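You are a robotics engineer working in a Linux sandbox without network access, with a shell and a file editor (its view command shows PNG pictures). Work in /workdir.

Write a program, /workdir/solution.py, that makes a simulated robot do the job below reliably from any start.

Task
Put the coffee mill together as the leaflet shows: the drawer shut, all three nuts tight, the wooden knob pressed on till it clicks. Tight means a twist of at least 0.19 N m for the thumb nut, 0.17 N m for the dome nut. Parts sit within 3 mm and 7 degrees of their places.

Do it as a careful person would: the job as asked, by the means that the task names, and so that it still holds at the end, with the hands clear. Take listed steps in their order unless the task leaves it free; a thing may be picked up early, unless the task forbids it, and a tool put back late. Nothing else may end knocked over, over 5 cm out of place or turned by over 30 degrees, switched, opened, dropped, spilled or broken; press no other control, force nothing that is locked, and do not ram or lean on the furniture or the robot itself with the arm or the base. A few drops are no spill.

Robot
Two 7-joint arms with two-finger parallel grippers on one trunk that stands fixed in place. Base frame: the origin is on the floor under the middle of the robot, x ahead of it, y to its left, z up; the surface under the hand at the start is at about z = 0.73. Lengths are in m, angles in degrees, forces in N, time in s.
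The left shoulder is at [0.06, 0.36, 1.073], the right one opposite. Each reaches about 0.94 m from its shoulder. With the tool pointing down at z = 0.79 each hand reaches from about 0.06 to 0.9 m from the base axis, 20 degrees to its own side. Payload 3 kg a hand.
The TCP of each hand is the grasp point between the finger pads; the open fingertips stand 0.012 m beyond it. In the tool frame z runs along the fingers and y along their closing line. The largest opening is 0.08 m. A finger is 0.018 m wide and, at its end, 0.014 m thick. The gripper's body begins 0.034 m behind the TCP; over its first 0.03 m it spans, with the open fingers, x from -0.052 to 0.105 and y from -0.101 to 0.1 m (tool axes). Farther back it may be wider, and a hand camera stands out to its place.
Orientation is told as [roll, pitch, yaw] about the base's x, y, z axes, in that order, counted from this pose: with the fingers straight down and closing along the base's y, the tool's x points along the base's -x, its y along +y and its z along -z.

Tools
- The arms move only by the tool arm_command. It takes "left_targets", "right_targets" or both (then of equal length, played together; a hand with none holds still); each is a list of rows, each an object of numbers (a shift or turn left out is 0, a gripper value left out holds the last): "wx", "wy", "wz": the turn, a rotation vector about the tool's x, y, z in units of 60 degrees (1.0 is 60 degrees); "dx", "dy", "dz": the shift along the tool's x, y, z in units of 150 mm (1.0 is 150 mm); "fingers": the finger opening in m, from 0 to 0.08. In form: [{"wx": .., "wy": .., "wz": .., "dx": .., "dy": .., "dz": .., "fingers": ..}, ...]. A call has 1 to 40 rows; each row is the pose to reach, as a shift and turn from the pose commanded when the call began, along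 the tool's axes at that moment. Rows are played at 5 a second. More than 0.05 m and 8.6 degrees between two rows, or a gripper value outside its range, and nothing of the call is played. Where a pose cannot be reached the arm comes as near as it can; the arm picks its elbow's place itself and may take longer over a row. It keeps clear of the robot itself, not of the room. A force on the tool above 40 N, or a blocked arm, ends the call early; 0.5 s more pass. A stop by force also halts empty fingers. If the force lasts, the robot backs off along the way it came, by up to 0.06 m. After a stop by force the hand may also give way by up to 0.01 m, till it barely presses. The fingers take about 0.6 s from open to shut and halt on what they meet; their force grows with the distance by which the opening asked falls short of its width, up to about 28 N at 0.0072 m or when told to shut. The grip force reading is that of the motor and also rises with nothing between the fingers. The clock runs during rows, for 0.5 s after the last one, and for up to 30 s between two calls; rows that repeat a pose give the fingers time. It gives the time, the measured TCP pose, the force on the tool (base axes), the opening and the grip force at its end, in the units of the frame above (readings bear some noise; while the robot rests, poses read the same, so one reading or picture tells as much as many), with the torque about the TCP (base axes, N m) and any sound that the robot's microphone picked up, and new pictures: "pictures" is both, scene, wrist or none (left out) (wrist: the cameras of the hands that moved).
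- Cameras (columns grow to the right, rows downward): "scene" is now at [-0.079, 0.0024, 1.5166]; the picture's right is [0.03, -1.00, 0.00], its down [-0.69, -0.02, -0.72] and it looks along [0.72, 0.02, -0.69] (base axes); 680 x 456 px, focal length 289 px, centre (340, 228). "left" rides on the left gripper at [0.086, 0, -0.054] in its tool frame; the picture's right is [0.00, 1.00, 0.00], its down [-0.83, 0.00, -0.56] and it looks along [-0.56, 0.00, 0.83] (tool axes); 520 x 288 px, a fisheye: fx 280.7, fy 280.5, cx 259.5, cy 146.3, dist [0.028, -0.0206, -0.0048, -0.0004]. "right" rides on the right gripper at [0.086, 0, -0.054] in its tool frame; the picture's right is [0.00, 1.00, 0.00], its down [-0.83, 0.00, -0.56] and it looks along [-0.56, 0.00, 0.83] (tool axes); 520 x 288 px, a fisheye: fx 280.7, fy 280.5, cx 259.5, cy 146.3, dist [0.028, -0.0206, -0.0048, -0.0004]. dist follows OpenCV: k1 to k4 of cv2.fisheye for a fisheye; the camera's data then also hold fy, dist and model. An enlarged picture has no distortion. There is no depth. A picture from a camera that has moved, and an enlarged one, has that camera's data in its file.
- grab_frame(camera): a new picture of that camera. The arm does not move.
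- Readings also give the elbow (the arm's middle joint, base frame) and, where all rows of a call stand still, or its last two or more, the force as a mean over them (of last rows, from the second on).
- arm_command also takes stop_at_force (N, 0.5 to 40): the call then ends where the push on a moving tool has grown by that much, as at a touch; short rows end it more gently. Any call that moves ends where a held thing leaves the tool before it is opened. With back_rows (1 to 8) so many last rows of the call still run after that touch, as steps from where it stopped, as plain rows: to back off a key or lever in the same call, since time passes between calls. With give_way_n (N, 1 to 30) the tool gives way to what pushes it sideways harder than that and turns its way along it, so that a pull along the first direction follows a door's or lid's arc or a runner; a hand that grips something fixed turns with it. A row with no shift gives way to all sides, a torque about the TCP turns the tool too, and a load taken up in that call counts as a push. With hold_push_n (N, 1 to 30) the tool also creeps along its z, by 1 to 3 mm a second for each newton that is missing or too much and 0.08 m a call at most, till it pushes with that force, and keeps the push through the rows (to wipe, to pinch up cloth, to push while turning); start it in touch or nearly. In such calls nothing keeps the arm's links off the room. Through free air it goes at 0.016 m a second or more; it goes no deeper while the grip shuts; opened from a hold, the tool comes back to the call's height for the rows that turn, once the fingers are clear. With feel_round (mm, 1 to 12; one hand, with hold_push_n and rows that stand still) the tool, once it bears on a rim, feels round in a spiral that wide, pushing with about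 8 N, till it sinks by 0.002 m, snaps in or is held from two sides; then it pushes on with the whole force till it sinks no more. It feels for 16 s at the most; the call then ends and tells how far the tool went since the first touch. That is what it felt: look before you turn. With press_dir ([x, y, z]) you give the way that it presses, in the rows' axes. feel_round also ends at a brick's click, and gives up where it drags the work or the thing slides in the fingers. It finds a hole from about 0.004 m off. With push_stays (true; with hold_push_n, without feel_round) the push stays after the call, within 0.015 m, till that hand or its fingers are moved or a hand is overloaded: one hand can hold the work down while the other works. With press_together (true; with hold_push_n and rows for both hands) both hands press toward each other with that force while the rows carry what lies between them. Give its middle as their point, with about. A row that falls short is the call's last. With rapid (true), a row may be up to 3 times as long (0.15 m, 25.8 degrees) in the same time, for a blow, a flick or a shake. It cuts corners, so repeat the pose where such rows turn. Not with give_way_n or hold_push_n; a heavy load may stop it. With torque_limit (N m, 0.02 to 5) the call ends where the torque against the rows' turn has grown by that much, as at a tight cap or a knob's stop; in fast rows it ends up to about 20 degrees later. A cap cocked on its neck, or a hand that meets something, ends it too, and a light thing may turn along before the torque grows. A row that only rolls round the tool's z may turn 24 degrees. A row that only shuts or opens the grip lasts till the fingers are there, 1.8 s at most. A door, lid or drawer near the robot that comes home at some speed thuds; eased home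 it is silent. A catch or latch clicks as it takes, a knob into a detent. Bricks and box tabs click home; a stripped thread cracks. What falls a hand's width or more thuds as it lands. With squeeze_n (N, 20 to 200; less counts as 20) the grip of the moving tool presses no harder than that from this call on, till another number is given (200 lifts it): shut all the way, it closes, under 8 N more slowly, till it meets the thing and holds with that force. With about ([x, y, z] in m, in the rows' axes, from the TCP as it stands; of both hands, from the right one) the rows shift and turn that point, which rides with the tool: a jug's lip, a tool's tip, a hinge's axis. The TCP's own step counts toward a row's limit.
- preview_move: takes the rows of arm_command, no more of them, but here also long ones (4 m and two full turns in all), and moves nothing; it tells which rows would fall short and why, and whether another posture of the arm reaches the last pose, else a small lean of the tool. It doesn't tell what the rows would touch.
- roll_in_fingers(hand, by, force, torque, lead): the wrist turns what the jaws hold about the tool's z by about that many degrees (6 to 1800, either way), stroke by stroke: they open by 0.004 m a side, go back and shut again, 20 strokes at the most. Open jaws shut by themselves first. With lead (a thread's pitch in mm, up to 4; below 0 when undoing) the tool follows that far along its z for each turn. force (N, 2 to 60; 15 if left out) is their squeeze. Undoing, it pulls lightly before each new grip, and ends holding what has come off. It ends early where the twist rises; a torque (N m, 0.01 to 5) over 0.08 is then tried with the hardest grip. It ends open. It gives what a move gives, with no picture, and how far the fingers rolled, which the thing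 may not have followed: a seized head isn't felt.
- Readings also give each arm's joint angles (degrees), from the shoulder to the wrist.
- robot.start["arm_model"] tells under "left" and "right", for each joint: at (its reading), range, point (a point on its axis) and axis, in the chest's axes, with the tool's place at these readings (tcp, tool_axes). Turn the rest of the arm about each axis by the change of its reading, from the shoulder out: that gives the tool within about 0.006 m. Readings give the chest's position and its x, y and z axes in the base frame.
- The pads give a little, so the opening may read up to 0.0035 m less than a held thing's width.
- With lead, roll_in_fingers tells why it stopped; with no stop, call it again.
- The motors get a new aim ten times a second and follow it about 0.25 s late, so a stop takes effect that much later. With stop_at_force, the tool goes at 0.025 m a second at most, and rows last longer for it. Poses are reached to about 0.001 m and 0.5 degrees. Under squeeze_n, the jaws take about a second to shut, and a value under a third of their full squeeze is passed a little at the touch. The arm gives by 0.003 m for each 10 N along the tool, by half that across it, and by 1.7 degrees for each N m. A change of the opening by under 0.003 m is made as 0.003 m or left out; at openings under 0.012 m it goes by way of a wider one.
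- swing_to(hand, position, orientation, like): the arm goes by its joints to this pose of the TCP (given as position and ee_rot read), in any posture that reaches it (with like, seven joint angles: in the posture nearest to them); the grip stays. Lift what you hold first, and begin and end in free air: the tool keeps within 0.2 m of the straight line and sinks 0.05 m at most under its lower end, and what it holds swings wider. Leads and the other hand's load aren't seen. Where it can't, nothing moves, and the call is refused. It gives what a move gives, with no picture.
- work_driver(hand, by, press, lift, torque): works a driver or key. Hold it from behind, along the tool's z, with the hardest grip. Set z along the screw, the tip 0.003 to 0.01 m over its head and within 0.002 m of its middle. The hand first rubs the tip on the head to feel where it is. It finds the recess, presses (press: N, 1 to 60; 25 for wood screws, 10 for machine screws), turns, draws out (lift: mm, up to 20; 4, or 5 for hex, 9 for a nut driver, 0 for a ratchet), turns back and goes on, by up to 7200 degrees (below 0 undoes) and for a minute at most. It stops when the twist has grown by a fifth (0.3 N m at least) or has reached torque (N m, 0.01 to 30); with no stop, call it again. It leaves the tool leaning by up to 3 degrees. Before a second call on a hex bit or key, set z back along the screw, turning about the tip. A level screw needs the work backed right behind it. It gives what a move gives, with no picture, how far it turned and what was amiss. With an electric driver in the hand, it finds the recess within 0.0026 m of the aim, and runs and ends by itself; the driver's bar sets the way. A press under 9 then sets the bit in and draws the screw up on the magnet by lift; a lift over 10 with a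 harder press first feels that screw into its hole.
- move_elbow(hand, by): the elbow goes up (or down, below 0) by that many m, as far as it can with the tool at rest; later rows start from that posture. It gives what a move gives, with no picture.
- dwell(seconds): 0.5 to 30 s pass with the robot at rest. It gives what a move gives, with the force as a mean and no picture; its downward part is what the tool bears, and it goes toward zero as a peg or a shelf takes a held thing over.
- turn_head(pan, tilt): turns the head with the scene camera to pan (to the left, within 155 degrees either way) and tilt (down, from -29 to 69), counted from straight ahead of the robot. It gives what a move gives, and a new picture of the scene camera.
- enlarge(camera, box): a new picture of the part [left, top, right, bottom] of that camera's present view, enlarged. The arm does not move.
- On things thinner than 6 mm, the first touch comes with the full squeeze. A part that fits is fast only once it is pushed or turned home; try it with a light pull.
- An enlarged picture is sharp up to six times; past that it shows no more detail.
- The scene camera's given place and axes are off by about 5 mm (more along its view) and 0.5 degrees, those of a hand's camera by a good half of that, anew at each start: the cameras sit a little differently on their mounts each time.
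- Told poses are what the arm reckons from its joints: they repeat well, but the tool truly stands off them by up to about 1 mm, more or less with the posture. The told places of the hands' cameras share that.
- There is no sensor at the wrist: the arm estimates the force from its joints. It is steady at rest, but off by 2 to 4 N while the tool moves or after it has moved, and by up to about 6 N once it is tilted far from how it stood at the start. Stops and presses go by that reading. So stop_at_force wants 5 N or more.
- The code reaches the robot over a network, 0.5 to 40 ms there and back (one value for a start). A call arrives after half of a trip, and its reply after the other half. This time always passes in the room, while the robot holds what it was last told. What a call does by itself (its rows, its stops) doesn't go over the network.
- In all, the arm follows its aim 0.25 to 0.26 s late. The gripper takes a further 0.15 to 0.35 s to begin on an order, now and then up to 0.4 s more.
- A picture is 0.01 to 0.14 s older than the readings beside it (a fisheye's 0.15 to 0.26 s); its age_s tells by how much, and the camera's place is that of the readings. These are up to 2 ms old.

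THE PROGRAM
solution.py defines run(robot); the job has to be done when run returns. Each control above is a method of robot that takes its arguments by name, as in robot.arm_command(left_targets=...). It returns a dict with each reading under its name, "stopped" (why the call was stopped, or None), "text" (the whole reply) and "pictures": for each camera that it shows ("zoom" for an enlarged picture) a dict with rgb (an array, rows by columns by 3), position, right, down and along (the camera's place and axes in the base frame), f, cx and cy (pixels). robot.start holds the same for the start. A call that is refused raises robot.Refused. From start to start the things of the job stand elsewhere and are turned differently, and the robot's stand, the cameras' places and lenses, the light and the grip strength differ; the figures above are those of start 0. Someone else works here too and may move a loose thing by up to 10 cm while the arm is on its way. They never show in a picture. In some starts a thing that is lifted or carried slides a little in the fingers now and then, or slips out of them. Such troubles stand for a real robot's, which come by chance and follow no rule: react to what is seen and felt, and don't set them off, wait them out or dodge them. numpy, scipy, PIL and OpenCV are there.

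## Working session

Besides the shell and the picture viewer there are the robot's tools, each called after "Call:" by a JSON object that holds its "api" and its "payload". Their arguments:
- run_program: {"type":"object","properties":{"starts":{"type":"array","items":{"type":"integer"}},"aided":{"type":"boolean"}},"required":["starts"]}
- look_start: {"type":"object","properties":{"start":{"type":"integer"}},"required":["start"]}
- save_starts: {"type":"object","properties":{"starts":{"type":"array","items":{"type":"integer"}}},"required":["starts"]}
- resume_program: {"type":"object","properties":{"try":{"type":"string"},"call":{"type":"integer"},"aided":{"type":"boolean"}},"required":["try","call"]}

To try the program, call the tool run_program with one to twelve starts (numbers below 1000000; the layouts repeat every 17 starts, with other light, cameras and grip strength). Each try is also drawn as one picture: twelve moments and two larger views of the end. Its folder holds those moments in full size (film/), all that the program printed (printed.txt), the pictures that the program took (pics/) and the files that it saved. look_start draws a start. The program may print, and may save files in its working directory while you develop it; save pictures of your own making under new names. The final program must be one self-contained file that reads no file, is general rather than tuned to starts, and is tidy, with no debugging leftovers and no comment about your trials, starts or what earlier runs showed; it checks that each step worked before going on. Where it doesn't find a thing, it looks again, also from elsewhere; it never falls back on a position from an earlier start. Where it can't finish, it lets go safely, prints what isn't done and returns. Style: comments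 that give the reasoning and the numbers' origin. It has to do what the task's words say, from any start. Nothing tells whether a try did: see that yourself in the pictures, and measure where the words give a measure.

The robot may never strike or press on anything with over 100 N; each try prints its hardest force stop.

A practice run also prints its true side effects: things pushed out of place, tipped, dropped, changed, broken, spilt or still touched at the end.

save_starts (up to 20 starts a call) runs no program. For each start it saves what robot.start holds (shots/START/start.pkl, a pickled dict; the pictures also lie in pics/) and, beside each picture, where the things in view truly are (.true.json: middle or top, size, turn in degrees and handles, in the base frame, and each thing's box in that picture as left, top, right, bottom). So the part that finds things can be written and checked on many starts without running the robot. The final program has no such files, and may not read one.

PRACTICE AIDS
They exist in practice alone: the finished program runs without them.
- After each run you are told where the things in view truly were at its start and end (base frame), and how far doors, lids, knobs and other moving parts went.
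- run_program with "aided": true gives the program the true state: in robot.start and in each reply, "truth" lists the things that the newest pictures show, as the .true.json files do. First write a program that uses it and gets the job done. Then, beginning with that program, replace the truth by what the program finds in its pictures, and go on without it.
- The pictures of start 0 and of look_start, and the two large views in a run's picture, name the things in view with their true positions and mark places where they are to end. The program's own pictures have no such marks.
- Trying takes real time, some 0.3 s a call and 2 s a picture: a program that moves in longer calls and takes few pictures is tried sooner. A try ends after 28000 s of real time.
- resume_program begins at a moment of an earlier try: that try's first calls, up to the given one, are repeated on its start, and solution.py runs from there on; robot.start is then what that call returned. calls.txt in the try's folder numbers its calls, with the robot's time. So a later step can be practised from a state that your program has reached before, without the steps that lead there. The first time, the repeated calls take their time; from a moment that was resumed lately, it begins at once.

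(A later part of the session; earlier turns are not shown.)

Call:
{"api": "run_program", "payload": {"starts": [0,5,6,8,10,11,13,15], "aided": true}}

```text
start 0: the program ran to its end; ended at 671 s after 420 calls; force stops 0; side effects: none; picture: runs/046_start0/film.png
truly, at the start (base frame, m): mill case middle [0.783, -0.041, 0.78], turned -117.0 degrees; mill drawer middle [0.632, 0.194, 0.753], turned -83.0 degrees; ring burr middle [0.616, -0.068, 0.742], turned -84.0 degrees; cone burr middle [0.604, -0.199, 0.787], turned -89.0 degrees; copper hopper middle [0.818, 0.169, 0.753], turned -71.0 degrees; brass bush middle [0.634, -0.135, 0.736], turned -117.0 degrees; setting ring middle [0.693, -0.293, 0.734], turned -83.0 degrees; steel collar middle [0.605, -0.297, 0.735], turned -72.0 degrees; crank middle [0.747, -0.256, 0.743], turned -93.0 degrees; thumb nut middle [0.596, 0.309, 0.741], turned -80.0 degrees; thumb nut middle [0.763, 0.297, 0.741], turned -89.0 degrees; dome nut middle [0.779, -0.36, 0.741], turned -83.0 degrees; wooden knob middle [0.927, -0.17, 0.75], turned -80.0 degrees
truly, at the end (base frame, m): mill case middle [0.653, 0.09, 0.78], turned -90.0 degrees; mill drawer middle [0.632, 0.09, 0.763], turned -90.0 degrees; ring burr middle [0.616, -0.068, 0.742], turned -84.0 degrees; cone burr middle [0.604, -0.199, 0.787], turned -89.0 degrees; copper hopper middle [0.818, 0.169, 0.753], turned -71.0 degrees; brass bush middle [0.634, -0.135, 0.736], turned -117.0 degrees; setting ring middle [0.693, -0.293, 0.734], turned -83.0 degrees; steel collar middle [0.605, -0.297, 0.735], turned -72.0 degrees; crank middle [0.747, -0.256, 0.743], turned -93.0 degrees; thumb nut middle [0.63, 0.299, 0.741],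 turned -133.0 degrees; thumb nut middle [0.774, 0.298, 0.741], turned 95.0 degrees; dome nut middle [0.651, -0.241, 0.741], turned -172.0 degrees; wooden knob middle [0.927, -0.17, 0.75], turned -80.0 degrees; black lead middle [0.656, 0.534, 0.732]; black plug middle [0.778, 0.486, 0.736], turned -90.0 degrees; leaflet middle [1.073, -0.073, 0.863], turned -90.0 degrees
                                                                                                                                                                                                                                                                                                                                                                                                                                                                                                                                                                                                                                                                                                                                                                                                                                                                                                                                                                                                                                                                                                                                                                                                                                                                                                                                                                                                                                                                                                                                                                                                                                                                                                                                                                                                                                                                                                                                                                                                                                                                                                         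                                                                                                                                                                                                       
SUMMARY #0:0 #1:107 #2:168 [the thumb nut was not where it should be] [the thumb nut does not rest as it seemed to] OK thumb nut [the thumb nut was not where it should be] <slid thumb nut> <caught thumb nut> OK thumb nut [the dome nut was not where it should be] OK dome nut

start 5: the program ran to its end; ended at 701 s after 443 calls; force stops 0; side effects: none; picture: runs/046_start5/film.png
truly, at the start (base frame, m): mill case middle [0.775, -0.037, 0.78], turned -120.0 degrees; mill drawer middle [0.642, 0.166, 0.753], turned -96.0 degrees; ring burr middle [0.607, -0.11, 0.742], turned -57.0 degrees; cone burr middle [0.587, -0.228, 0.787], turned -87.0 degrees; copper hopper middle [0.824, 0.18, 0.753], turned -92.0 degrees; brass bush middle [0.687, -0.174, 0.736], turned -111.0 degrees; setting ring middle [0.692, -0.291, 0.734], turned -79.0 degrees; steel collar middle [0.64, -0.321, 0.735], turned -129.0 degrees; crank middle [0.803, -0.218, 0.743], turned -105.0 degrees; thumb nut middle [0.633, 0.284, 0.741], turned -103.0 degrees; thumb nut middle [0.687, 0.282, 0.741], turned -97.0 degrees; dome nut middle [0.775, -0.326, 0.741], turned -82.0 degrees; wooden knob middle [0.895, -0.26, 0.75], turned -68.0 degrees
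truly, at the end (base frame, m): mill case middle [0.65, 0.051, 0.78], turned -89.0 degrees; mill drawer middle [0.628, 0.05, 0.763], turned -89.0 degrees; ring burr middle [0.607, -0.11, 0.742], turned -57.0 degrees; cone burr middle [0.587, -0.228, 0.787], turned -87.0 degrees; copper hopper middle [0.824, 0.18, 0.753], turned -92.0 degrees; brass bush middle [0.687, -0.174, 0.736], turned -111.0 degrees; setting ring middle [0.692, -0.291, 0.734], turned -79.0 degrees; steel collar middle [0.622, -0.317, 0.735], turned -127.0 degrees; crank middle [0.803, -0.218, 0.743], turned -105.0 degrees; thumb nut middle [0.631, 0.242, 0.741], turned -127.0 degrees; thumb nut middle [0.685, 0.281, 0.741], turned -98.0 degrees; dome nut middle [0.75, -0.204, 0.741], turned 97.0 degrees; wooden knob middle [0.895, -0.26, 0.75], turned -68.0 degrees; black lead middle [0.656, 0.534, 0.732]; black plug middle [0.778, 0.486, 0.736], turned -90.0 degrees
                                                                                                                                                                                                                                                                                                                                                                                                                                                                                                                                                                                                                                                                                                                                                                                                                                                                                                                                                                                                                                                                                                                                                                                                                                                                                                                                                                                                                                                                                                   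                                                                                                                                                                                                                                                                                                                                                                                                                                                                                                                                                                                                                                                                                                                                                                                
SUMMARY #0:0 #1:107 #2:183 [the thumb nut was not where it should be] [the thumb nut does not rest as it seemed to] [the thumb nut was not where it should be] OK thumb nut [the dome nut was not where it should be] <slid dome nut> OK dome nut [the steel collar was not where it should be] OK steel collar

start 6: the program ran to its end; ended at 623 s after 393 calls; force stops 0; side effects: none; picture: runs/046_start6/film.png
truly, at the start (base frame, m): mill case middle [0.765, -0.021, 0.78], turned -109.0 degrees; mill drawer middle [0.655, 0.171, 0.753], turned -73.0 degrees; ring burr middle [0.637, -0.182, 0.742], turned -108.0 degrees; cone burr middle [0.606, -0.284, 0.787], turned -123.0 degrees; copper hopper middle [0.882, 0.216, 0.753], turned -80.0 degrees; brass bush middle [0.623, -0.059, 0.736], turned -59.0 degrees; setting ring middle [0.734, -0.316, 0.734], turned -90.0 degrees; steel collar middle [0.69, -0.331, 0.735], turned -119.0 degrees; crank middle [0.818, -0.215, 0.743], turned -91.0 degrees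; thumb nut middle [0.675, 0.346, 0.741], turned -87.0 degrees; thumb nut middle [0.783, 0.164, 0.741], turned -91.0 degrees; dome nut middle [0.821, -0.304, 0.741], turned -79.0 degrees; wooden knob middle [0.759, -0.243, 0.75], turned -78.0 degrees
truly, at the end (base frame, m): mill case middle [0.631, 0.08, 0.78], turned -90.0 degrees; mill drawer middle [0.61, 0.08, 0.763], turned -90.0 degrees; ring burr middle [0.637, -0.182, 0.742], turned -108.0 degrees; cone burr middle [0.598, -0.261, 0.787], turned 100.0 degrees; copper hopper middle [0.882, 0.216, 0.753], turned -80.0 degrees; brass bush middle [0.623, -0.059, 0.736], turned -59.0 degrees; setting ring middle [0.732, -0.16, 0.734], turned -90.0 degrees; steel collar middle [0.668, -0.335, 0.735], turned -120.0 degrees; crank middle [0.818, -0.215, 0.743], turned -91.0 degrees; thumb nut middle [0.675, 0.346, 0.741], turned -87.0 degrees; thumb nut middle [0.783, 0.164, 0.741], turned -91.0 degrees; dome nut middle [0.821, -0.304, 0.741], turned -79.0 degrees; wooden knob middle [0.71, -0.283, 0.75], turned -69.0 degrees; leaflet middle [1.062, -0.127, 0.863], turned -102.0 degrees; black lead middle [0.656, 0.534, 0.732]; black plug middle [0.778, 0.486, 0.736], turned -90.0 degrees
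                                                                                                                                                                                                                                                                                                                                                                                                                                                                                                                                                                                                                                                                                                                                                                                                                                                                                                                                                                                                                                                                                                                                                                                                                                                                                                                                                                                                                                                                                                                                                                                                                                                                                                                                                                                                                                                                                                                                                                                                                                                                                                                                                                                                                                                                                                       
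SUMMARY #0:0 #1:108 #2:178 [the steel collar was not where it should be] OK steel collar [the cone burr was not where it should be] [the cone burr was not where it should be] <slid cone burr> <caught cone burr> OK cone burr [the wooden knob was not where it should be] OK wooden knob

start 8: the program ran to its end; ended at 1019 s after 644 calls; force stops 0; side effects: none; picture: runs/046_start8/film.png
truly, at the start (base frame, m): mill case middle [0.773, -0.038, 0.78], turned -119.0 degrees; mill drawer middle [0.645, 0.192, 0.753], turned -73.0 degrees; ring burr middle [0.577, -0.094, 0.742], turned -96.0 degrees; cone burr middle [0.601, -0.308, 0.787], turned -106.0 degrees; copper hopper middle [0.823, 0.252, 0.753], turned -86.0 degrees; brass bush middle [0.754, -0.226, 0.736], turned -117.0 degrees; setting ring middle [0.661, -0.27, 0.734], turned -102.0 degrees; steel collar middle [0.681, -0.343, 0.735], turned -64.0 degrees; crank middle [0.809, -0.252, 0.743], turned -79.0 degrees; thumb nut middle [0.657, 0.346, 0.741], turned -114.0 degrees; thumb nut middle [0.735, 0.322, 0.741], turned -107.0 degrees; dome nut middle [0.853, -0.345, 0.741], turned -69.0 degrees; wooden knob middle [0.899, -0.19, 0.75], turned -116.0 degrees
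truly, at the end (base frame, m): mill case middle [0.719, 0.068, 0.78], turned -90.0 degrees; mill drawer middle [0.6, 0.068, 0.759], turned 90.0 degrees; ring burr middle [0.577, -0.094, 0.742], turned -96.0 degrees; cone burr middle [0.575, -0.322, 0.787], turned -177.0 degrees; copper hopper middle [0.823, 0.252, 0.753], turned -86.0 degrees; brass bush middle [0.754, -0.226, 0.736], turned -117.0 degrees; setting ring middle [0.661, -0.27, 0.734], turned -102.0 degrees; steel collar middle [0.696, -0.326, 0.735], turned -61.0 degrees; crank middle [0.749, -0.341, 0.743], turned -89.0 degrees; thumb nut middle [0.657, 0.346, 0.741], turned -114.0 degrees; thumb nut middle [0.735, 0.322, 0.741], turned -107.0 degrees; dome nut middle [0.886, -0.308, 0.742], turned -44.0 degrees; wooden knob middle [0.77, -0.159, 0.75], turned -116.0 degrees; black lead middle [0.656, 0.534, 0.732]; black plug middle [0.778, 0.486, 0.736], turned -90.0 degrees
                                                                                                                                                                                                                                                                                                                                                                                                                                                                                                                                                                                                                                                                                                                                                                                                                                                                                                                                                                                                                                                                                                                                                                                                                                                                                                                                                                                                                                                                                               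                                                                                                                                                                                                                                                                                                                                                                      
SUMMARY #0:0 #1:136 #2:200 <slid drawer> [the drawer was not where it should be] [the case was not where it should be] [the case was not where it should be] [the dome nut was not where it should be] [the dome nut was not where it should be] [the dome nut does not rest as it seemed to] <slid crank> [no hand can get at the dome nut] [no hand can get at the dome nut] [no hand can get at the dome nut] [no hand can get at the dome nut] [the steel collar was not where it should be] <slid steel collar> OK steel collar [the cone burr was not where it should be] [the cone burr was not where it should be] [the cone burr was not where it should be] [the cone burr was not where it should be] OK cone burr

start 10: the program ran to its end; ended at 606 s after 387 calls; force stops 0; side effects: none; picture: runs/046_start10/film.png
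truly, at the start (base frame, m): mill case middle [0.783, -0.021, 0.78], turned -60.0 degrees; mill drawer middle [0.634, 0.161, 0.753], turned -87.0 degrees; ring burr middle [0.585, -0.147, 0.742], turned -80.0 degrees; cone burr middle [0.629, -0.306, 0.787], turned -62.0 degrees; copper hopper middle [0.846, 0.23, 0.753], turned -78.0 degrees; brass bush middle [0.697, -0.199, 0.736], turned -72.0 degrees; setting ring middle [0.609, -0.238, 0.734], turned -121.0 degrees; steel collar middle [0.692, -0.379, 0.735], turned -81.0 degrees; crank middle [0.811, -0.232, 0.743], turned -85.0 degrees; thumb nut middle [0.747, 0.304, 0.741], turned -107.0 degrees; thumb nut middle [0.753, 0.229, 0.741], turned -121.0 degrees; dome nut middle [0.765, -0.326, 0.741], turned -87.0 degrees; wooden knob middle [0.758, -0.248, 0.75], turned -76.0 degrees
truly, at the end (base frame, m): mill case middle [0.654, 0.03, 0.78], turned -91.0 degrees; mill drawer middle [0.633, 0.029, 0.763], turned -91.0 degrees; ring burr middle [0.636, -0.171, 0.742], turned -76.0 degrees; cone burr middle [0.629, -0.319, 0.787], turned 178.0 degrees; copper hopper middle [0.846, 0.23, 0.753], turned -78.0 degrees; brass bush middle [0.697, -0.199, 0.736], turned -72.0 degrees; setting ring middle [0.609, -0.238, 0.734], turned -121.0 degrees; steel collar middle [0.651, -0.381, 0.735], turned -99.0 degrees; crank middle [0.811, -0.232, 0.743], turned -85.0 degrees; thumb nut middle [0.747, 0.304, 0.741], turned -107.0 degrees; thumb nut middle [0.753, 0.229, 0.741], turned -121.0 degrees; dome nut middle [0.769, -0.329, 0.741], turned -87.0 degrees; wooden knob middle [0.758, -0.248, 0.75], turned -76.0 degrees; black lead middle [0.656, 0.534, 0.732]; leaflet middle [1.004, -0.119, 0.863], turned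 -90.0 degrees; black plug middle [0.778, 0.486, 0.736], turned -90.0 degrees
                                                                                                                                                                                                                                                                                                                                                                                                                                                                                                                                                                                                                                                                                                                                                                                                                                                                                                                                                                                                                                                                                                                                                                                                                                                                                                                                                                                                                                                                                                                                                                                                                                                                                                                                                                                                                                                                                                                                                                                                                                                                                                                                                                                                                                                                                                                                                 
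SUMMARY #0:0 [the ring burr was not where it should be] #1:213 #2:283 [the dome nut was not where it should be] OK dome nut [the steel collar was not where it should be] OK steel collar [the cone burr was not where it should be] OK cone burr

start 11: the program ran to its end; ended at 712 s after 440 calls; force stops 0; side effects: none; picture: runs/046_start11/film.png
truly, at the start (base frame, m): mill case middle [0.769, -0.039, 0.78], turned -80.0 degrees; mill drawer middle [0.652, 0.134, 0.753], turned -98.0 degrees; ring burr middle [0.586, -0.2, 0.742], turned -98.0 degrees; cone burr middle [0.586, -0.268, 0.787], turned -117.0 degrees; copper hopper middle [0.82, 0.176, 0.753], turned -84.0 degrees; brass bush middle [0.671, -0.171, 0.736], turned -54.0 degrees; setting ring middle [0.587, -0.126, 0.734], turned -89.0 degrees; steel collar middle [0.736, -0.339, 0.735], turned -74.0 degrees; crank middle [0.785, -0.2, 0.743], turned -75.0 degrees; thumb nut middle [0.622, 0.34, 0.741], turned -118.0 degrees; thumb nut middle [0.726, 0.244, 0.741], turned -109.0 degrees; dome nut middle [0.858, -0.316, 0.741], turned -63.0 degrees; wooden knob middle [0.849, -0.263, 0.75], turned -61.0 degrees; black plug middle [0.778, 0.486, 0.736], turned -90.0 degrees; black lead middle [0.656, 0.534, 0.732]
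truly, at the end (base frame, m): mill case middle [0.652, 0.03, 0.78], turned -90.0 degrees; mill drawer middle [0.631, 0.03, 0.763], turned -90.0 degrees; ring burr middle [0.59, -0.38, 0.742], turned -53.0 degrees; cone burr middle [0.59, -0.219, 0.787], turned 180.0 degrees; copper hopper middle [0.82, 0.176, 0.753], turned -84.0 degrees; brass bush middle [0.656, -0.172, 0.736], turned -54.0 degrees; setting ring middle [0.587, -0.126, 0.734], turned -89.0 degrees; steel collar middle [0.736, -0.339, 0.735], turned -74.0 degrees; crank middle [0.785, -0.2, 0.743], turned -75.0 degrees; thumb nut middle [0.622, 0.34, 0.741], turned -118.0 degrees; thumb nut middle [0.726, 0.244, 0.741], turned -109.0 degrees; dome nut middle [0.858, -0.316, 0.741], turned -63.0 degrees; wooden knob middle [0.669, -0.3, 0.75], turned 104.0 degrees; black lead middle [0.656, 0.534, 0.732]; leaflet middle [1.053, -0.004, 0.863], turned -76.0 degrees; black plug middle [0.778, 0.486, 0.736], turned -90.0 degrees
                                                                                                                                                                                                                                                                                                                                                                                                                                                                                                                                                                                                                                                                                                                                                                                                                                                                                                                                                                                                                                                                                                                                                                                                                                                                                                                                                                                                                                            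                                                                                                                                                                                                                                                                                                                                                                                                                                                                                                                                                                                                                                                                                                                                                                                                                                                                                                   
SUMMARY #0:0 #1:103 #2:167 [the cone burr was not where it should be] [the cone burr was not where it should be] OK cone burr [the wooden knob was not where it should be] OK wooden knob [the brass bush was not where it should be] OK brass bush

start 13: the program ran to its end; ended at 563 s after 355 calls; force stops 0; side effects: none; picture: runs/046_start13/film.png
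truly, at the start (base frame, m): mill case middle [0.743, -0.024, 0.78], turned -76.0 degrees; mill drawer middle [0.672, 0.19, 0.753], turned -82.0 degrees; ring burr middle [0.587, -0.15, 0.742], turned -115.0 degrees; cone burr middle [0.621, -0.281, 0.787], turned -82.0 degrees; copper hopper middle [0.868, 0.214, 0.753], turned -68.0 degrees; brass bush middle [0.712, -0.143, 0.736], turned -88.0 degrees; setting ring middle [0.678, -0.215, 0.734], turned -99.0 degrees; steel collar middle [0.731, -0.311, 0.735], turned -107.0 degrees; crank middle [0.765, -0.22, 0.743], turned -82.0 degrees; thumb nut middle [0.756, 0.329, 0.741], turned -104.0 degrees; thumb nut middle [0.618, 0.31, 0.741], turned -109.0 degrees; dome nut middle [0.691, -0.384, 0.741], turned -103.0 degrees; wooden knob middle [0.875, -0.109, 0.75], turned -56.0 degrees
truly, at the end (base frame, m): mill case middle [0.651, 0.03, 0.78], turned -90.0 degrees; mill drawer middle [0.63, 0.03, 0.763], turned -90.0 degrees; ring burr middle [0.587, -0.15, 0.742], turned -115.0 degrees; cone burr middle [0.608, -0.243, 0.787], turned 13.0 degrees; copper hopper middle [0.868, 0.214, 0.753], turned -68.0 degrees; brass bush middle [0.712, -0.143, 0.736], turned -88.0 degrees; setting ring middle [0.682, -0.209, 0.734], turned -99.0 degrees; steel collar middle [0.748, -0.305, 0.735], turned -93.0 degrees; crank middle [0.765, -0.22, 0.743], turned -82.0 degrees; thumb nut middle [0.756, 0.329, 0.741], turned -104.0 degrees; thumb nut middle [0.618, 0.31, 0.741], turned -109.0 degrees; dome nut middle [0.673, -0.34, 0.741], turned -106.0 degrees; wooden knob middle [0.875, -0.109, 0.75], turned -56.0 degrees; black lead middle [0.656, 0.534, 0.732]; black plug middle [0.778, 0.486, 0.736], turned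 -90.0 degrees
                                                                                                                                                                                                                                                                                                                                                                                                                                                                                                                                                                                                                                                                                                                                                                                                                                                                                                                                                                                                                                                                                                                                                                                                                                                                                                                                                                                                                                                                                                                                                                                                                                                                                                                                                                                                                                                                                                                                                                                                                                                                                                                                                                                                                                                                                                                                       
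SUMMARY #0:0 #1:107 #2:171 [the dome nut was not where it should be] OK dome nut [the steel collar was not where it should be] OK steel collar [the cone burr was not where it should be] <slid cone burr> <slid cone burr> <caught cone burr> OK cone burr

start 15: the program ran to its end; ended at 642 s after 418 calls; force stops 0; side effects: none; picture: runs/046_start15/film.png
truly, at the start (base frame, m): mill case middle [0.785, 0.012, 0.78], turned -89.0 degrees; mill drawer middle [0.661, 0.169, 0.753], turned -92.0 degrees; ring burr middle [0.631, -0.159, 0.742], turned -71.0 degrees; cone burr middle [0.645, -0.338, 0.787], turned -79.0 degrees; copper hopper middle [0.833, 0.21, 0.753], turned -97.0 degrees; brass bush middle [0.759, -0.093, 0.736], turned -109.0 degrees; setting ring middle [0.713, -0.262, 0.734], turned -68.0 degrees; steel collar middle [0.722, -0.352, 0.735], turned -103.0 degrees; crank middle [0.792, -0.224, 0.743], turned -114.0 degrees; thumb nut middle [0.606, 0.298, 0.741], turned -95.0 degrees; thumb nut middle [0.698, 0.326, 0.741], turned -65.0 degrees; dome nut middle [0.795, -0.338, 0.741], turned -121.0 degrees; wooden knob middle [0.902, -0.199, 0.75], turned -71.0 degrees
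truly, at the end (base frame, m): mill case middle [0.651, 0.041, 0.78], turned -90.0 degrees; mill drawer middle [0.63, 0.041, 0.763], turned -90.0 degrees; ring burr middle [0.631, -0.159, 0.742], turned -71.0 degrees; cone burr middle [0.654, -0.32, 0.787], turned -42.0 degrees; copper hopper middle [0.833, 0.21, 0.753], turned -97.0 degrees; brass bush middle [0.759, -0.093, 0.736], turned -109.0 degrees; setting ring middle [0.59, -0.241, 0.734], turned -54.0 degrees; steel collar middle [0.722, -0.353, 0.735], turned -103.0 degrees; crank middle [0.792, -0.224, 0.743], turned -114.0 degrees; thumb nut middle [0.606, 0.298, 0.741], turned -95.0 degrees; thumb nut middle [0.698, 0.326, 0.741], turned -65.0 degrees; dome nut middle [0.795, -0.338, 0.741], turned -121.0 degrees; wooden knob middle [0.71, -0.26, 0.75], turned 90.0 degrees; black lead middle [0.656, 0.534, 0.732]; black plug middle [0.778, 0.486, 0.736], turned -90.0 degrees
                                                                                                                                                                                                                                                                                                                                                                                                                                                                                                                                                                                                                                                                                                                                                                                                                                                                                                                                                                                                                                                                                                                                                                                                                                                                                                                                                                                                                                                                                                   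                                                                                                                                                                                                                                                                                                                                                                                                                                                                                                                                                                                                                                                                                                                                                                                                                    
SUMMARY #0:0 #1:110 #2:183 [the steel collar was not where it should be] OK steel collar [the cone burr was not where it should be] <slid cone burr> OK cone burr [the wooden knob was not where it should be] [the setting ring was not where it should be] OK wooden knob
```

```bash
cd /workdir; grep -h "hardest" runs/046_start*/printed.txt | head; awk '/^#1 /{f=1} /^#20/{f=0} f' runs/046_start8/printed.txt | cut -c1-220 | head -90
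```

```text
#1 setting up the case
  take drawer left t136 (613.92,236.01,766.00 r[0.0, -15.0, 16.94])
  fit[21] drawer (602.60,178.69,730.00 r[0.0, 0.0, 17.03]) d[1.36, -0.57, 0.0] sup[0.78, 0.71, 0.8]
  fit[22] drawer (602.61,178.68,730.00 r[0.0, 0.0, 17.03]) d[0.37, 0.43, -0.0] sup[0.78, 0.71, 0.8]
  fit[23] drawer (602.78,178.56,729.91 r[0.0, 0.0, 16.99]) d[0.18, -0.12, -0.09] sup[0.69]
  taken gap 0.0042 31.4
  take case right t168 (750.70,-76.84,819.00 r[0.0, 0.0, -29.44])
  fit[24] case (773.01,-38.01,729.70 r[0.0, 0.0, -29.31]) d[-0.55, 0.07, -0.3] sup[0.85, 0.83, 0.86]
  fit[25] case (773.00,-38.02,729.70 r[0.0, 0.0, -29.31]) d[0.43, 0.06, -0.3] sup[0.85, 0.82, 0.86]
  fit[26] case (773.09,-37.87,729.56 r[0.0, 0.0, -29.41]) d[0.08, 0.14, -0.14] sup[0.88]
  taken gap 0.0485 32.0
  load[27] case seen d [0.06, 0.6, 0.04] [0.07, -0.02, 0.08] [0.88, 0.88, 0.59, 0.55, 0.63] across 0.78   gap 0.0485
  lowered case: -0.13 above, F [1.0, 0.9, -3.0]
   T mill case [0.65, 0.071, 0.78] yaw 0.0 tilt 0 [0.73, 0.831]
== state 1 call 105 t 200.0 cpu 60
#2 shutting the drawer in the case
  fit[28] case (650.16,70.24,730.04 r[0.0, 0.0, -0.19]) d[-0.13, -0.51, 0.04] sup[0.59, 0.48]
  fit[29] case (650.16,70.24,730.04 r[0.0, 0.0, -0.19]) d[-0.13, -0.52, 0.04] sup[0.59, 0.47]
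  load[30] drawer seen d [-5.03, 0.32, -16.53] [0.33, -3.34, -0.05] [0.8, 0.78, 0.62, 0.41, 0.5] across 28.26 SLID  gap 0.004
  fit[31] case (651.40,70.49,730.81 r[0.0, 0.0, 0.33]) d[1.23, 0.25, 0.78] sup[0.51]
  fit[32] case (677.53,69.68,730.06 r[0.0, 0.0, -11.54]) d[0.37, 0.53, 0.02] sup[0.57]
Trying again: the drawer was not where it should be.
  RECOVER t228 call 122
   T mill drawer [0.559, 0.066, 0.753] yaw -4.0 tilt 0 [0.73, 0.776]
  fit[34] case (643.07,62.11,730.06 r[0.0, 0.0, -1.62]) d[-0.09, -1.13, 0.02] sup[0.32, 0.29, 0.28]
  fit[35] case (653.75,70.86,730.12 r[0.0, 0.0, -0.12]) d[3.59, 0.62, 0.08] sup[0.25, 0.23, 0.22]
Trying again: the case was not where it should be.
  RECOVER t247 call 138
   T mill case [0.696, -0.02, 0.78] yaw -6.0 tilt 0 [0.73, 0.831]
  survey t274 ['drawer 110 tilt 0']
  take drawer left t274 (592.40,11.56,766.00 r[0.0, 35.0, 175.48])
  elbow left [0.32, 0.31, 1.27] -> [0.31, 0.3, 1.27] 13.7s
  elbow left [0.29, 0.27, 1.28] -> [0.28, 0.25, 1.29] 1.1s
  fit[41] drawer (620.92,60.58,730.16 r[0.0, 0.0, 175.52]) d[0.52, -0.47, 0.16] sup[0.62, 0.54, 0.71]
  fit[42] drawer (624.27,60.24,730.18 r[0.0, 0.0, 175.43]) d[-0.12, -0.8, 0.18] sup[0.66, 0.53, 0.66]
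  elbow left [0.27, 0.27, 1.3] -> [0.27, 0.27, 1.3] 1.4s
  fit[43] drawer (620.77,60.61,730.15 r[0.0, 0.0, 175.49]) d[-0.15, 0.03, -0.01] sup[0.74]
  taken gap 0.005 32.2
  load[44] drawer seen d [23.59, -0.14, -10.65] [-0.07, -18.63, -0.14] [0.33, 0.58, 0.43, 0.64, 0.33] across 38.26   gap 0.005
  STOP l t323 (613.30,212.00,766.50 r[0.0, 34.9, -0.1]) F[-1.6, -1.5, 1.4] T[0.13, 0.02, 0.28] gap 0.005 31.4 stopped in row 8 (left hand): the force on the tool changed by as much as was asked; the commanded pose now li
  lowered drawer: 0.13 above, F [-1.6, -1.5, 1.4]
  take drawer left t327 (613.45,211.95,766.00 r[0.0, -15.0, -0.12])
  fit[45] drawer (586.20,160.63,730.06 r[0.0, 0.0, -0.28]) d[-1.14, -1.52, 0.06] sup[0.54, 0.57, 0.52]
  fit[46] drawer (586.18,160.61,730.07 r[0.0, 0.0, -0.26]) d[0.84, 0.45, 0.07] sup[0.54, 0.58, 0.53]
  fit[47] drawer (585.50,160.37,729.98 r[0.0, 0.0, -0.22]) d[-0.68, -0.24, -0.09] sup[0.59]
  taken gap 0.0046 31.8
  take case right t342 (691.26,-63.46,819.00 r[0.0, 0.0, -5.96])
  fit[48] case (696.08,-19.50,729.78 r[0.0, 0.0, -5.96]) d[-0.8, -0.3, -0.22] sup[0.85, 0.79, 0.86]
  fit[49] case (696.07,-19.50,729.78 r[0.0, 0.0, -5.96]) d[0.19, -0.3, -0.22] sup[0.85, 0.8, 0.86]
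  fit[50] case (695.86,-19.20,729.75 r[0.0, 0.0, -5.95]) d[-0.21, 0.3, -0.03] sup[0.82]
  taken gap 0.0485 31.8
  load[51] case seen d [-0.49, 0.44, 0.23] [-0.28, 0.29, -0.1] [0.88, 0.82, 0.6, 0.63, 0.55] across 1.44   gap 0.0485
  STOP r t371 (650.10,25.10,817.80 r[0.0, 0.4, 0.1]) F[0.8, 0.0, -4.4] T[-0.29, 0.07, 0.23] gap 0.0485 31.9 stopped in row 8 (right hand): the force on the tool changed by as much as was asked; the commanded pose now lie
  lowered case: -0.12 above, F [0.8, 0.0, -4.4]
  fit[52] case (650.31,69.11,729.94 r[0.0, 0.0, -0.03]) d[0.62, -0.49, -0.06] sup[0.65, 0.72]
  fit[53] case (650.31,69.11,729.94 r[0.0, 0.0, -0.04]) d[0.62, -0.49, -0.06] sup[0.65, 0.72]
  load[54] drawer seen d [2.6, 0.08, -5.53] [0.01, -5.13, -0.12] [0.49, 0.35, 0.46, 0.44, 0.51] across 9.64   gap 0.0046
  fit[55] case (650.10,68.78,729.98 r[0.0, 0.0, 0.15]) d[-0.22, -0.34, 0.03] sup[0.23]
  fit[56] case (675.08,71.11,729.78 r[0.0, 0.0, 9.75]) d[-0.23, 0.01, -0.16] sup[0.4]
  fit[57] case (657.25,66.56,730.05 r[0.0, 0.0, 0.67]) d[2.93, 0.45, 0.11] sup[0.41, 0.34, 0.31]
  fit[58] case (650.41,67.68,729.86 r[0.0, 0.0, -0.56]) d[0.1, -1.44, -0.08] sup[0.31, 0.4, 0.38]
Trying again: the case was not where it should be.
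  RECOVER t412 call 250
   T mill case [0.719, 0.068, 0.78] yaw 0.0 tilt 0 [0.73, 0.831]
  elbow left [0.03, 0.42, 1.39] -> [0.03, 0.38, 1.4] 1.3s
  survey t443 []
  fit[64] case (717.86,66.81,729.79 r[0.0, 0.0, 0.07]) d[-2.06, 0.34, -0.21] sup[0.86, 0.88, 0.73]
  fit[65] case (717.78,66.82,729.81 r[0.0, 0.0, 0.07]) d[-1.14, -0.65, -0.19] sup[0.86, 0.87, 0.72]
  fit[66] drawer (655.10,68.20,741.00 r[0.0, 0.0, 0.24]) d[1.24, 1.47, 1.22] sup[0.53, 0.6, 0.47]
   T mill drawer [0.6, 0.068, 0.759] yaw 180.0 tilt 5 [0.73, 0.788]
   T mill case [0.719, 0.068, 0.78] yaw 0.0 tilt 0 [0.73, 0.831]
== state 2 call 290 t 459.3 cpu 93
```

View /workdir/runs/046_start8/film.png

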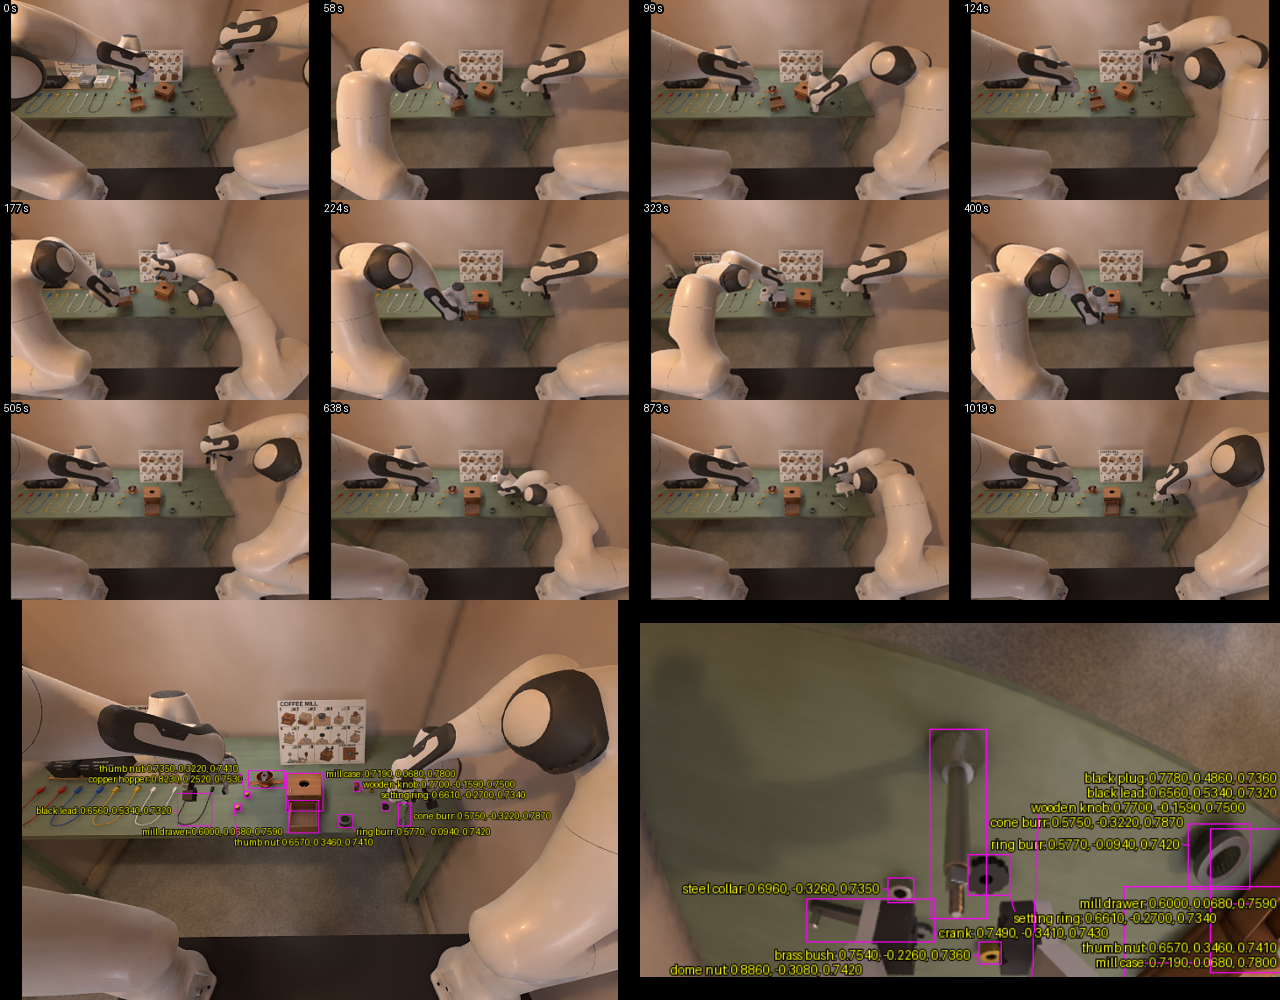

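```bash
cd /workdir; grep -H "SLID" runs/0[34]*_start*/printed.txt | grep -v "^runs/04[56].*\(cone\|thumb\|dome\)" | sed 's/runs\///; s/\/printed.txt:  load\[[0-9]*\]//' | cut -c1-150 | tail -50; echo; grep -H "LOST" runs/0[34]*_start*/printed.txt | cut -c1-120 | tail -20
```

```text
030_start0 drawer (-36.51,-51.98,-27.08 r[-0.19, 15.0, 0.02]) seen d [-0.49, 0.39, -0.73] [0.45, -0.28, -0.12] [0.77, 0.79, 0.8] SLID gap 0.0048
030_start0 brass bush (-0.38,0.00,-19.22 r[-0.04, 0.09, -21.6]) seen d [1.29, -0.09, -0.82] [-0.09, -1.05, -0.0] [0.92, 0.92, 0.93] SLID gap 0.0209
030_start15 drawer (-35.98,-52.05,-27.76 r[-0.15, 15.0, 0.16]) seen d [0.41, 0.16, -1.18] [-0.01, -0.4, -0.25] [0.77, 0.77, 0.83] SLID gap 0.0046
030_start15 thumb nut (0.38,0.04,-22.90 r[0.06, -0.13, 21.4]) seen d [-1.06, -0.19, 0.57] [-0.75, 1.1, -0.01] [0.89, 0.84, 0.91] SLID gap 0.0236
033_start0 drawer (-35.44,-51.94,-27.34 r[-0.08, 15.0, 0.06]) seen d [-0.95, 0.19, -1.23] [-0.07, 1.32, -0.28] [0.68, 0.81, 0.84] across 4.89 SLID gap
033_start3 thumb nut (0.20,0.00,-23.76 r[0.07, 0.19, 21.0]) seen d [1.26, 0.08, 4.08] [0.08, -14.87, -0.08] [0.51, 0.66, 0.67] across 5.28 SLID gap 0.
033_start3 thumb nut (1.46,0.08,-19.68 r[-5.28, -13.71, 21.55]) seen d [5.42, -0.3, -1.17] [-0.52, -10.71, 0.04] [0.62, 0.7, 0.7] across 3.21 SLID gap
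040_start12 wooden knob seen d [-10.5, -0.5, 3.56] [-0.53, 17.17, 0.58] [0.57, 0.75] across 6.90 SLID  gap 0.0255
044_start9 wooden knob seen d [6.53, -0.03, 5.9] [0.05, -18.33, 0.09] [0.88, 0.94] across 10.12 SLID  gap 0.0257
045_start11 wooden knob seen d [-0.57, -0.25, 0.12] [-0.23, 3.25, 0.91] [0.93, 0.64] across 1.55 SLID  gap 0.0258
045_start11 wooden knob seen d [-1.17, -0.44, 0.64] [-0.33, 4.35, 1.36] [0.9, 0.61] across 1.89 SLID  gap 0.026
045_start11 wooden knob seen d [-0.84, 0.14, 0.55] [0.04, 4.85, -0.18] [0.93, 0.55] across 1.92 SLID  gap 0.0258
045_start11 wooden knob seen d [-1.3, -0.17, -0.22] [-0.15, 4.4, 0.58] [0.91, 0.55] across 2.74 SLID  gap 0.0258
045_start8 drawer seen d [-2.65, 0.57, -2.17] [-0.03, 9.17, -0.85] [0.4, 0.62] across 26.86 SLID  gap 0.0046
045_start8 drawer seen d [-4.05, 0.13, 1.48] [0.86, 1.86, 0.45] [0.41, 0.75] across 5.71 SLID  gap 0.0044
046_start8 drawer seen d [-5.03, 0.32, -16.53] [0.33, -3.34, -0.05] [0.8, 0.78, 0.62, 0.41, 0.5] across 28.26 SLID  gap 0.004
046_start8 crank seen d [0.42, 0.32, -0.69] [0.43, 4.69, -0.47] [0.72, 0.46, 0.86, 0.8, 0.74] across 1.92 SLID  gap 0.0073
046_start8 steel collar seen d [1.38, -0.07, -2.91] [-0.27, 0.64, 0.01] [0.98, 0.98, 0.98, 0.99, 0.99] across 1.97 SLID  gap 0.016

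runs/030_start0/printed.txt:  LOST r t1350 (663.50,103.10,935.40 r[-0.3, 0.2, -6.3]) F[0.0, -0.3, 0.1] T[0.19, 0.07, 0.0
runs/033_start0/printed.txt:  LOST r t1257 (631.70,-123.00,832.80 r[-0.3, 0.1, -18.0]) F[0.1, -1.6, 1.2] T[0.35, -0.12, 
runs/033_start12/printed.txt:  LOST r t1294 (640.60,-86.80,823.60 r[0.0, -0.1, 31.6]) F[-0.6, -0.2, -1.0] T[0.23, -0.02,
runs/040_start12/printed.txt:  LOST l t413 (792.20,218.20,822.30 r[13.5, 26.5, -144.9]) F[1.8, 0.0, -2.3] T[0.06, 0.29, 
runs/044_start7/printed.txt:  LOST r t1152 (657.30,-217.10,760.70 r[-0.1, 0.1, 28.7]) F[-0.2, -2.0, -1.2] T[0.24, -0.1, 
runs/044_start9/printed.txt:  LOST l t486 (651.10,220.20,825.00 r[-0.2, 36.0, -0.3]) F[2.2, 0.7, -0.5] T[0.01, 0.12, 0.1
runs/046_start8/printed.txt:  LOST r t491 (853.10,-344.40,783.30 r[-0.1, -15.2, -13.8]) F[0.0, -0.3, -0.9] T[0.02, 0.01,
runs/046_start8/printed.txt:  LOST r t540 (850.70,-345.10,781.10 r[0.0, -14.8, -13.9]) F[0.3, -1.5, -0.1] T[0.08, -0.04,
```

```bash
cd /workdir; awk '/^#20/{f=1} /^#21/{f=0} f' runs/046_start8/printed.txt | grep -v "elbow" | cut -c1-170 | head -50; echo ......; awk '/^#22/{f=1} f' runs/046_start8/printed.txt | grep -v "elbow" | cut -c1-170 | head -60
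```

```text
#20 topple dome nut
  take dome nut right t459 (852.61,-344.34,745.68 r[0.0, -15.0, -13.87])
  fit[67] dome (852.75,-345.18,730.00 r[0.0, 0.0, 0.0]) d[0.14, 0.66, 0.0] sup[0.74, 0.84, 0.78]
  fit[68] dome (862.06,-350.12,734.45 r[-2.65, 54.91, 150.51]) d[1.21, 1.49, -2.55] sup[0.65, 0.56, 0.74]
  fit[69] dome (863.10,-348.57,735.09 r[-2.03, 57.64, 158.04]) d[1.38, 1.52, -1.91] sup[0.53, 0.54, 0.61]
  fit[70] dome (863.27,-348.27,740.73 r[0.45, 83.09, 166.42]) d[-0.45, 0.54, -1.57] sup[0.6, 0.64, 0.55]
  fit[71] dome (863.28,-348.19,740.72 r[-0.74, 83.21, 165.87]) d[-0.66, -0.36, -1.58] sup[0.58, 0.66, 0.56]
  fit[72] dome (854.72,-345.95,753.00 r[180.0, 0.0, 0.0]) d[2.11, -0.11, 0.0] sup[0.32, 0.33, 0.62]
  fit[73] dome (854.29,-345.59,729.07 r[0.0, 0.0, -0.0]) d[1.54, -0.4, -0.93] sup[0.88]
  taken gap 0.0241 32.2
  LOST r t491 (853.10,-344.40,783.30 r[-0.1, -15.2, -13.8]) F[0.0, -0.3, -0.9] T[0.02, 0.01, 0.02] gap 0.0 25.0 stopped in row 1 (right hand): the held thing left the too
Trying again: the dome nut was not where it should be.
  RECOVER t491 call 309
   T dome nut [0.851, -0.345, 0.741] yaw 36.0 tilt 0 [0.73, 0.753]
  survey t505 []
  take dome nut right t505 (850.83,-344.71,745.68 r[0.0, -15.0, -13.89])
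  fit[77] dome (850.92,-345.11,730.00 r[0.0, 0.0, 0.0]) d[0.09, -0.41, 0.0] sup[0.73, 0.73, 0.8]
  fit[78] dome (860.49,-340.81,735.40 r[-4.41, 57.14, -163.29]) d[-0.24, 2.15, -1.59] sup[0.46, 0.67, 0.68]
  fit[79] dome (860.88,-349.14,735.00 r[-1.15, 57.36, 156.62]) d[0.93, -0.18, -2.0] sup[0.59, 0.49, 0.72]
  fit[80] dome (861.18,-348.03,740.70 r[-0.04, 82.45, 163.93]) d[-0.75, -0.34, -1.6] sup[0.57, 0.6, 0.62]
  fit[81] dome (861.39,-347.30,740.86 r[-0.0, 83.58, 169.37]) d[-0.76, -0.59, -1.44] sup[0.53, 0.61, 0.64]
  fit[82] dome (852.77,-345.48,753.00 r[180.0, 0.0, 0.0]) d[1.94, -0.78, 0.0] sup[0.25, 0.35, 0.58]
  fit[83] dome (851.79,-345.46,729.51 r[0.0, 0.0, -0.0]) d[0.87, -0.35, -0.49] sup[0.82]
  taken gap 0.0239 32.1
  LOST r t540 (850.70,-345.10,781.10 r[0.0, -14.8, -13.9]) F[0.3, -1.5, -0.1] T[0.08, -0.04, -0.02] gap 0.0 21.7 stopped in row 1 (right hand): the held thing left the to
Trying again: the dome nut was not where it should be.
  RECOVER t540 call 342
   T dome nut [0.886, -0.309, 0.742] yaw 45.0 tilt 151 [0.726, 0.759]
  survey t556 ['dome nut 5 tilt 0']
  take dome nut right t556 (881.45,-311.06,746.20 r[0.0, 20.0, 168.41])
  fit[87] dome (885.56,-308.09,730.00 r[0.0, 0.0, 0.0]) d[-0.39, -0.03, 0.0] sup[0.35, 0.52, 0.5]
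  fit[88] dome (876.63,-313.40,735.11 r[-1.11, 63.28, 31.07]) d[-0.61, -0.31, -1.89] sup[0.5, 0.6, 0.54]
  fit[89] dome (876.32,-313.17,735.07 r[-2.42, 63.46, 27.47]) d[-0.51, -0.86, -1.92] sup[0.45, 0.6, 0.49]
  fit[90] dome (886.72,-297.49,741.16 r[-179.78, 88.15, 84.08]) d[-0.23, -0.89, -1.14] sup[0.54, 0.43, 0.49]
  fit[91] dome (886.82,-297.01,740.75 r[2.07, 87.64, -94.15]) d[-1.13, -0.28, -1.55] sup[0.54, 0.43, 0.5]
  fit[92] dome (885.42,-308.04,753.00 r[180.0, 0.0, 0.0]) d[-0.53, 0.02, 0.0] sup[0.39, 0.48, 0.53]
Trying again: the dome nut does not rest as it seemed to.
  RECOVER t580 call 366
  take crank right t588 (816.94,-297.35,755.00 r[0.0, 0.0, 26.72])
  fit[94] crank (799.99,-207.37,729.66 r[0.0, 0.0, 10.92]) d[1.36, -0.78, -0.34] sup[0.74, 0.8, 0.76]
  fit[95] crank (799.99,-207.37,729.65 r[0.0, 0.0, 10.91]) d[0.37, -0.78, -0.35] sup[0.73, 0.79, 0.76]
  fit[96] crank (799.99,-207.52,729.83 r[0.0, 0.0, 10.9]) d[-0.0, -0.15, 0.18] sup[0.9]
  taken gap 0.0073 31.5
  load[97] crank seen d [0.42, 0.32, -0.69] [0.43, 4.69, -0.47] [0.72, 0.46, 0.86, 0.8, 0.74] across 1.92 SLID  gap 0.0073
  STOP r t619 (748.40,-388.30,755.00 r[-0.5, -4.5, 16.2]) F[-1.5, -1.7, -1.2] T[0.07, -0.01, 0.01] gap 0.0073 31.6 stopped in row 8 (right hand): the force on the tool ch
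  lowered crank: 0.77 above, F [-1.5, -1.7, -1.2]
  take wooden knob right t622 (895.47,-188.46,764.91 r[0.0, 35.0, 176.54])
  fit[98] knob (899.14,-189.89,729.59 r[0.0, 0.0, 0.0]) d[1.23, 0.78, -0.41] sup[0.85, 0.83, 0.96]
  fit[99] knob (899.14,-189.89,729.59 r[0.0, 0.0, -0.0]) d[0.23, -1.22, -0.41] sup[0.85, 0.83, 0.97]
  fit[100] knob (899.22,-189.77,731.07 r[0.0, 0.0, -0.0]) d[0.08, 0.12, 1.48] sup[0.91]
......
#22 topple cone burr
  take cone burr right t760 (600.58,-307.39,818.00 r[0.0, 0.0, 20.56])
  fit[118] cone (600.15,-307.88,729.93 r[0.0, 0.0, 0.0]) d[-0.43, 0.51, -0.07] sup[0.82, 0.69]
  fit[119] cone (600.14,-307.88,729.93 r[0.0, 0.0, 0.0]) d[-0.44, -0.49, -0.07] sup[0.81, 0.69]
  fit[120] cone (601.19,-307.74,729.78 r[0.0, 0.0, 0.0]) d[1.04, 0.15, -0.14] sup[0.77]
  taken gap 0.0099 31.4
TOPPLED cone burr lean -45
   T cone burr [0.63, -0.332, 0.739] yaw 219.0 tilt 96 [0.714, 0.764]
== state t2 call 507 t 787.3 cpu 144
Trying again: the cone burr was not where it should be.
  RECOVER t787 call 507
   T cone burr [0.63, -0.332, 0.739] yaw 219.0 tilt 96 [0.714, 0.764]
  survey t802 ['cone burr 55 tilt 90', 'dome nut 6 tilt 0']
  take cone burr right t802 (637.38,-332.36,747.11 r[0.0, 42.0, 21.23])
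  fit[125] cone (637.23,-329.64,730.00 r[0.0, 0.0, 21.23]) d[0.01, 0.02, 0.0] sup[0.25, 0.13, 0.37]
  fit[126] cone (579.34,-355.91,745.27 r[-179.78, 82.73, -154.04]) d[0.41, 0.28, -0.14] sup[0.56, 0.53, 0.47]
  fit[127] cone (578.85,-355.00,745.28 r[179.68, 83.4, -158.48]) d[0.41, -0.33, -0.13] sup[0.49, 0.49, 0.46]
  fit[128] cone (579.31,-354.78,744.81 r[-179.9, 86.63, -157.12]) d[-0.28, -1.48, -0.39] sup[0.55, 0.58, 0.43]
  fit[129] cone (579.37,-355.94,744.74 r[-179.88, 83.33, -154.12]) d[-0.72, 0.41, -0.46] sup[0.58, 0.59, 0.47]
  fit[130] cone (579.29,-355.80,744.66 r[-179.88, 83.33, -153.82]) d[-0.08, 0.14, -0.08] sup[0.6]
  STOP r t837 (635.60,-328.50,744.60 r[-0.0, 49.0, 25.4]) F[0.5, -1.1, 1.0] T[-0.13, -0.24, 0.22] gap 0.0258 0.5 stopped in row 9 (right hand): the force on the tool chan
Trying again: the cone burr was not where it should be.
  RECOVER t838 call 534
   T cone burr [0.63, -0.332, 0.739] yaw 219.0 tilt 96 [0.714, 0.764]
  survey t854 ['cone burr 55 tilt 90', 'dome nut 6 tilt 0']
  take cone burr right t854 (637.37,-332.34,747.11 r[-0.0, 42.0, 21.32])
  fit[134] cone (636.27,-331.74,730.00 r[0.0, 0.0, 21.32]) d[0.56, -0.58, 0.0] sup[0.25, 0.17, 0.34]
  fit[135] cone (579.42,-356.10,745.11 r[-179.68, 81.69, -154.1]) d[0.45, 0.16, -0.3] sup[0.53, 0.55, 0.56]
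  fit[136] cone (579.04,-355.30,745.30 r[179.29, 82.99, -157.84]) d[0.57, -0.55, -0.12] sup[0.48, 0.56, 0.48]
  fit[137] cone (579.34,-355.28,744.79 r[179.86, 86.1, -156.77]) d[-0.28, -1.9, -0.41] sup[0.58, 0.58, 0.53]
  fit[138] cone (579.44,-355.97,744.77 r[-179.67, 83.67, -154.06]) d[-0.68, 0.46, -0.43] sup[0.37, 0.61, 0.51]
  fit[139] cone (579.67,-355.74,744.72 r[179.86, 86.1, -155.74]) d[0.34, -0.45, -0.07] sup[0.68]
  STOP r t883 (636.40,-331.10,745.00 r[0.2, 46.0, 23.7]) F[0.0, -2.2, 1.0] T[0.12, -0.24, 0.16] gap 0.0258 0.1 stopped in row 8 (right hand): the force on the tool change
Trying again: the cone burr was not where it should be.
  RECOVER t884 call 561
   T cone burr [0.63, -0.332, 0.739] yaw 219.0 tilt 96 [0.714, 0.764]
  survey t899 ['cone burr 55 tilt 90', 'dome nut 5 tilt 0']
  take cone burr right t899 (636.72,-330.54,747.11 r[-0.0, 42.0, 25.83])
  fit[143] cone (638.08,-327.09,730.00 r[0.0, 0.0, 25.83]) d[-0.14, 1.12, 0.0] sup[0.24, 0.09, 0.3]
  fit[144] cone (579.36,-356.09,745.18 r[179.98, 82.62, -154.11]) d[-0.4, -0.2, -0.23] sup[0.46, 0.56, 0.52]
  fit[145] cone (582.68,-363.21,745.49 r[-179.49, 83.48, -150.03]) d[-0.92, 0.03, 0.07] sup[0.38, 0.46, 0.58]
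  fit[146] cone (579.30,-354.06,744.88 r[179.76, 88.06, -159.02]) d[0.35, 0.43, -0.32] sup[0.47, 0.52, 0.5]
  fit[147] cone (579.31,-356.11,744.74 r[-179.73, 83.64, -153.89]) d[-0.11, -0.06, -0.46] sup[0.42, 0.68, 0.55]
  fit[148] cone (579.35,-355.80,744.68 r[-179.73, 83.64, -153.62]) d[0.04, 0.31, -0.06] sup[0.62]
  STOP r t924 (634.00,-329.30,744.60 r[-0.1, 48.3, 25.8]) F[-0.6, -2.1, 0.3] T[-0.04, -0.24, 0.12] gap 0.0265 0.4 stopped in row 9 (right hand): the force on the tool cha
Trying again: the cone burr was not where it should be.
  RECOVER t926 call 588
   T cone burr [0.63, -0.332, 0.739] yaw 219.0 tilt 96 [0.714, 0.764]
  survey t941 ['cone burr 57 tilt 97', 'dome nut 6 tilt 0']
  take cone burr right t941 (634.20,-329.47,747.11 r[0.0, 42.0, 26.42])
  fit[152] cone (635.86,-330.47,730.00 r[0.0, 0.0, -153.58]) d[0.12, -0.29, 0.0] sup[0.15, 0.14, 0.36]
  fit[153] cone (579.47,-356.11,745.06 r[-179.67, 81.44, -153.97]) d[0.44, 0.76, -0.36] sup[0.52, 0.56, 0.51]
  fit[154] cone (579.12,-355.32,745.27 r[179.1, 83.35, -157.7]) d[0.58, -1.47, -0.14] sup[0.48, 0.59, 0.42]
  fit[155] cone (579.26,-354.54,744.74 r[-179.86, 87.12, -157.31]) d[-0.42, -0.55, -0.46] sup[0.49, 0.59, 0.49]
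  fit[156] cone (579.52,-356.14,744.56 r[-179.89, 82.29, -154.16]) d[-0.68, -0.6, -0.64] sup[0.53, 0.62, 0.5]
  fit[157] cone (579.54,-356.34,744.61 r[-179.89, 82.29, -154.82]) d[0.02, -0.2, 0.05] sup[0.55]
  taken gap 0.009 31.9
  load[158] cone burr seen d [3.74, 0.5, -4.7] [0.07, -4.64, -0.4] [0.58, 0.5, 0.53, 0.65, 0.54] across 2.99   gap 0.009
  lowered cone burr: 0.19 above, F [0.6, -0.3, 2.3]
  take cone burr right t992 (574.82,-321.34,818.00 r[0.0, 0.0, 19.29])
```

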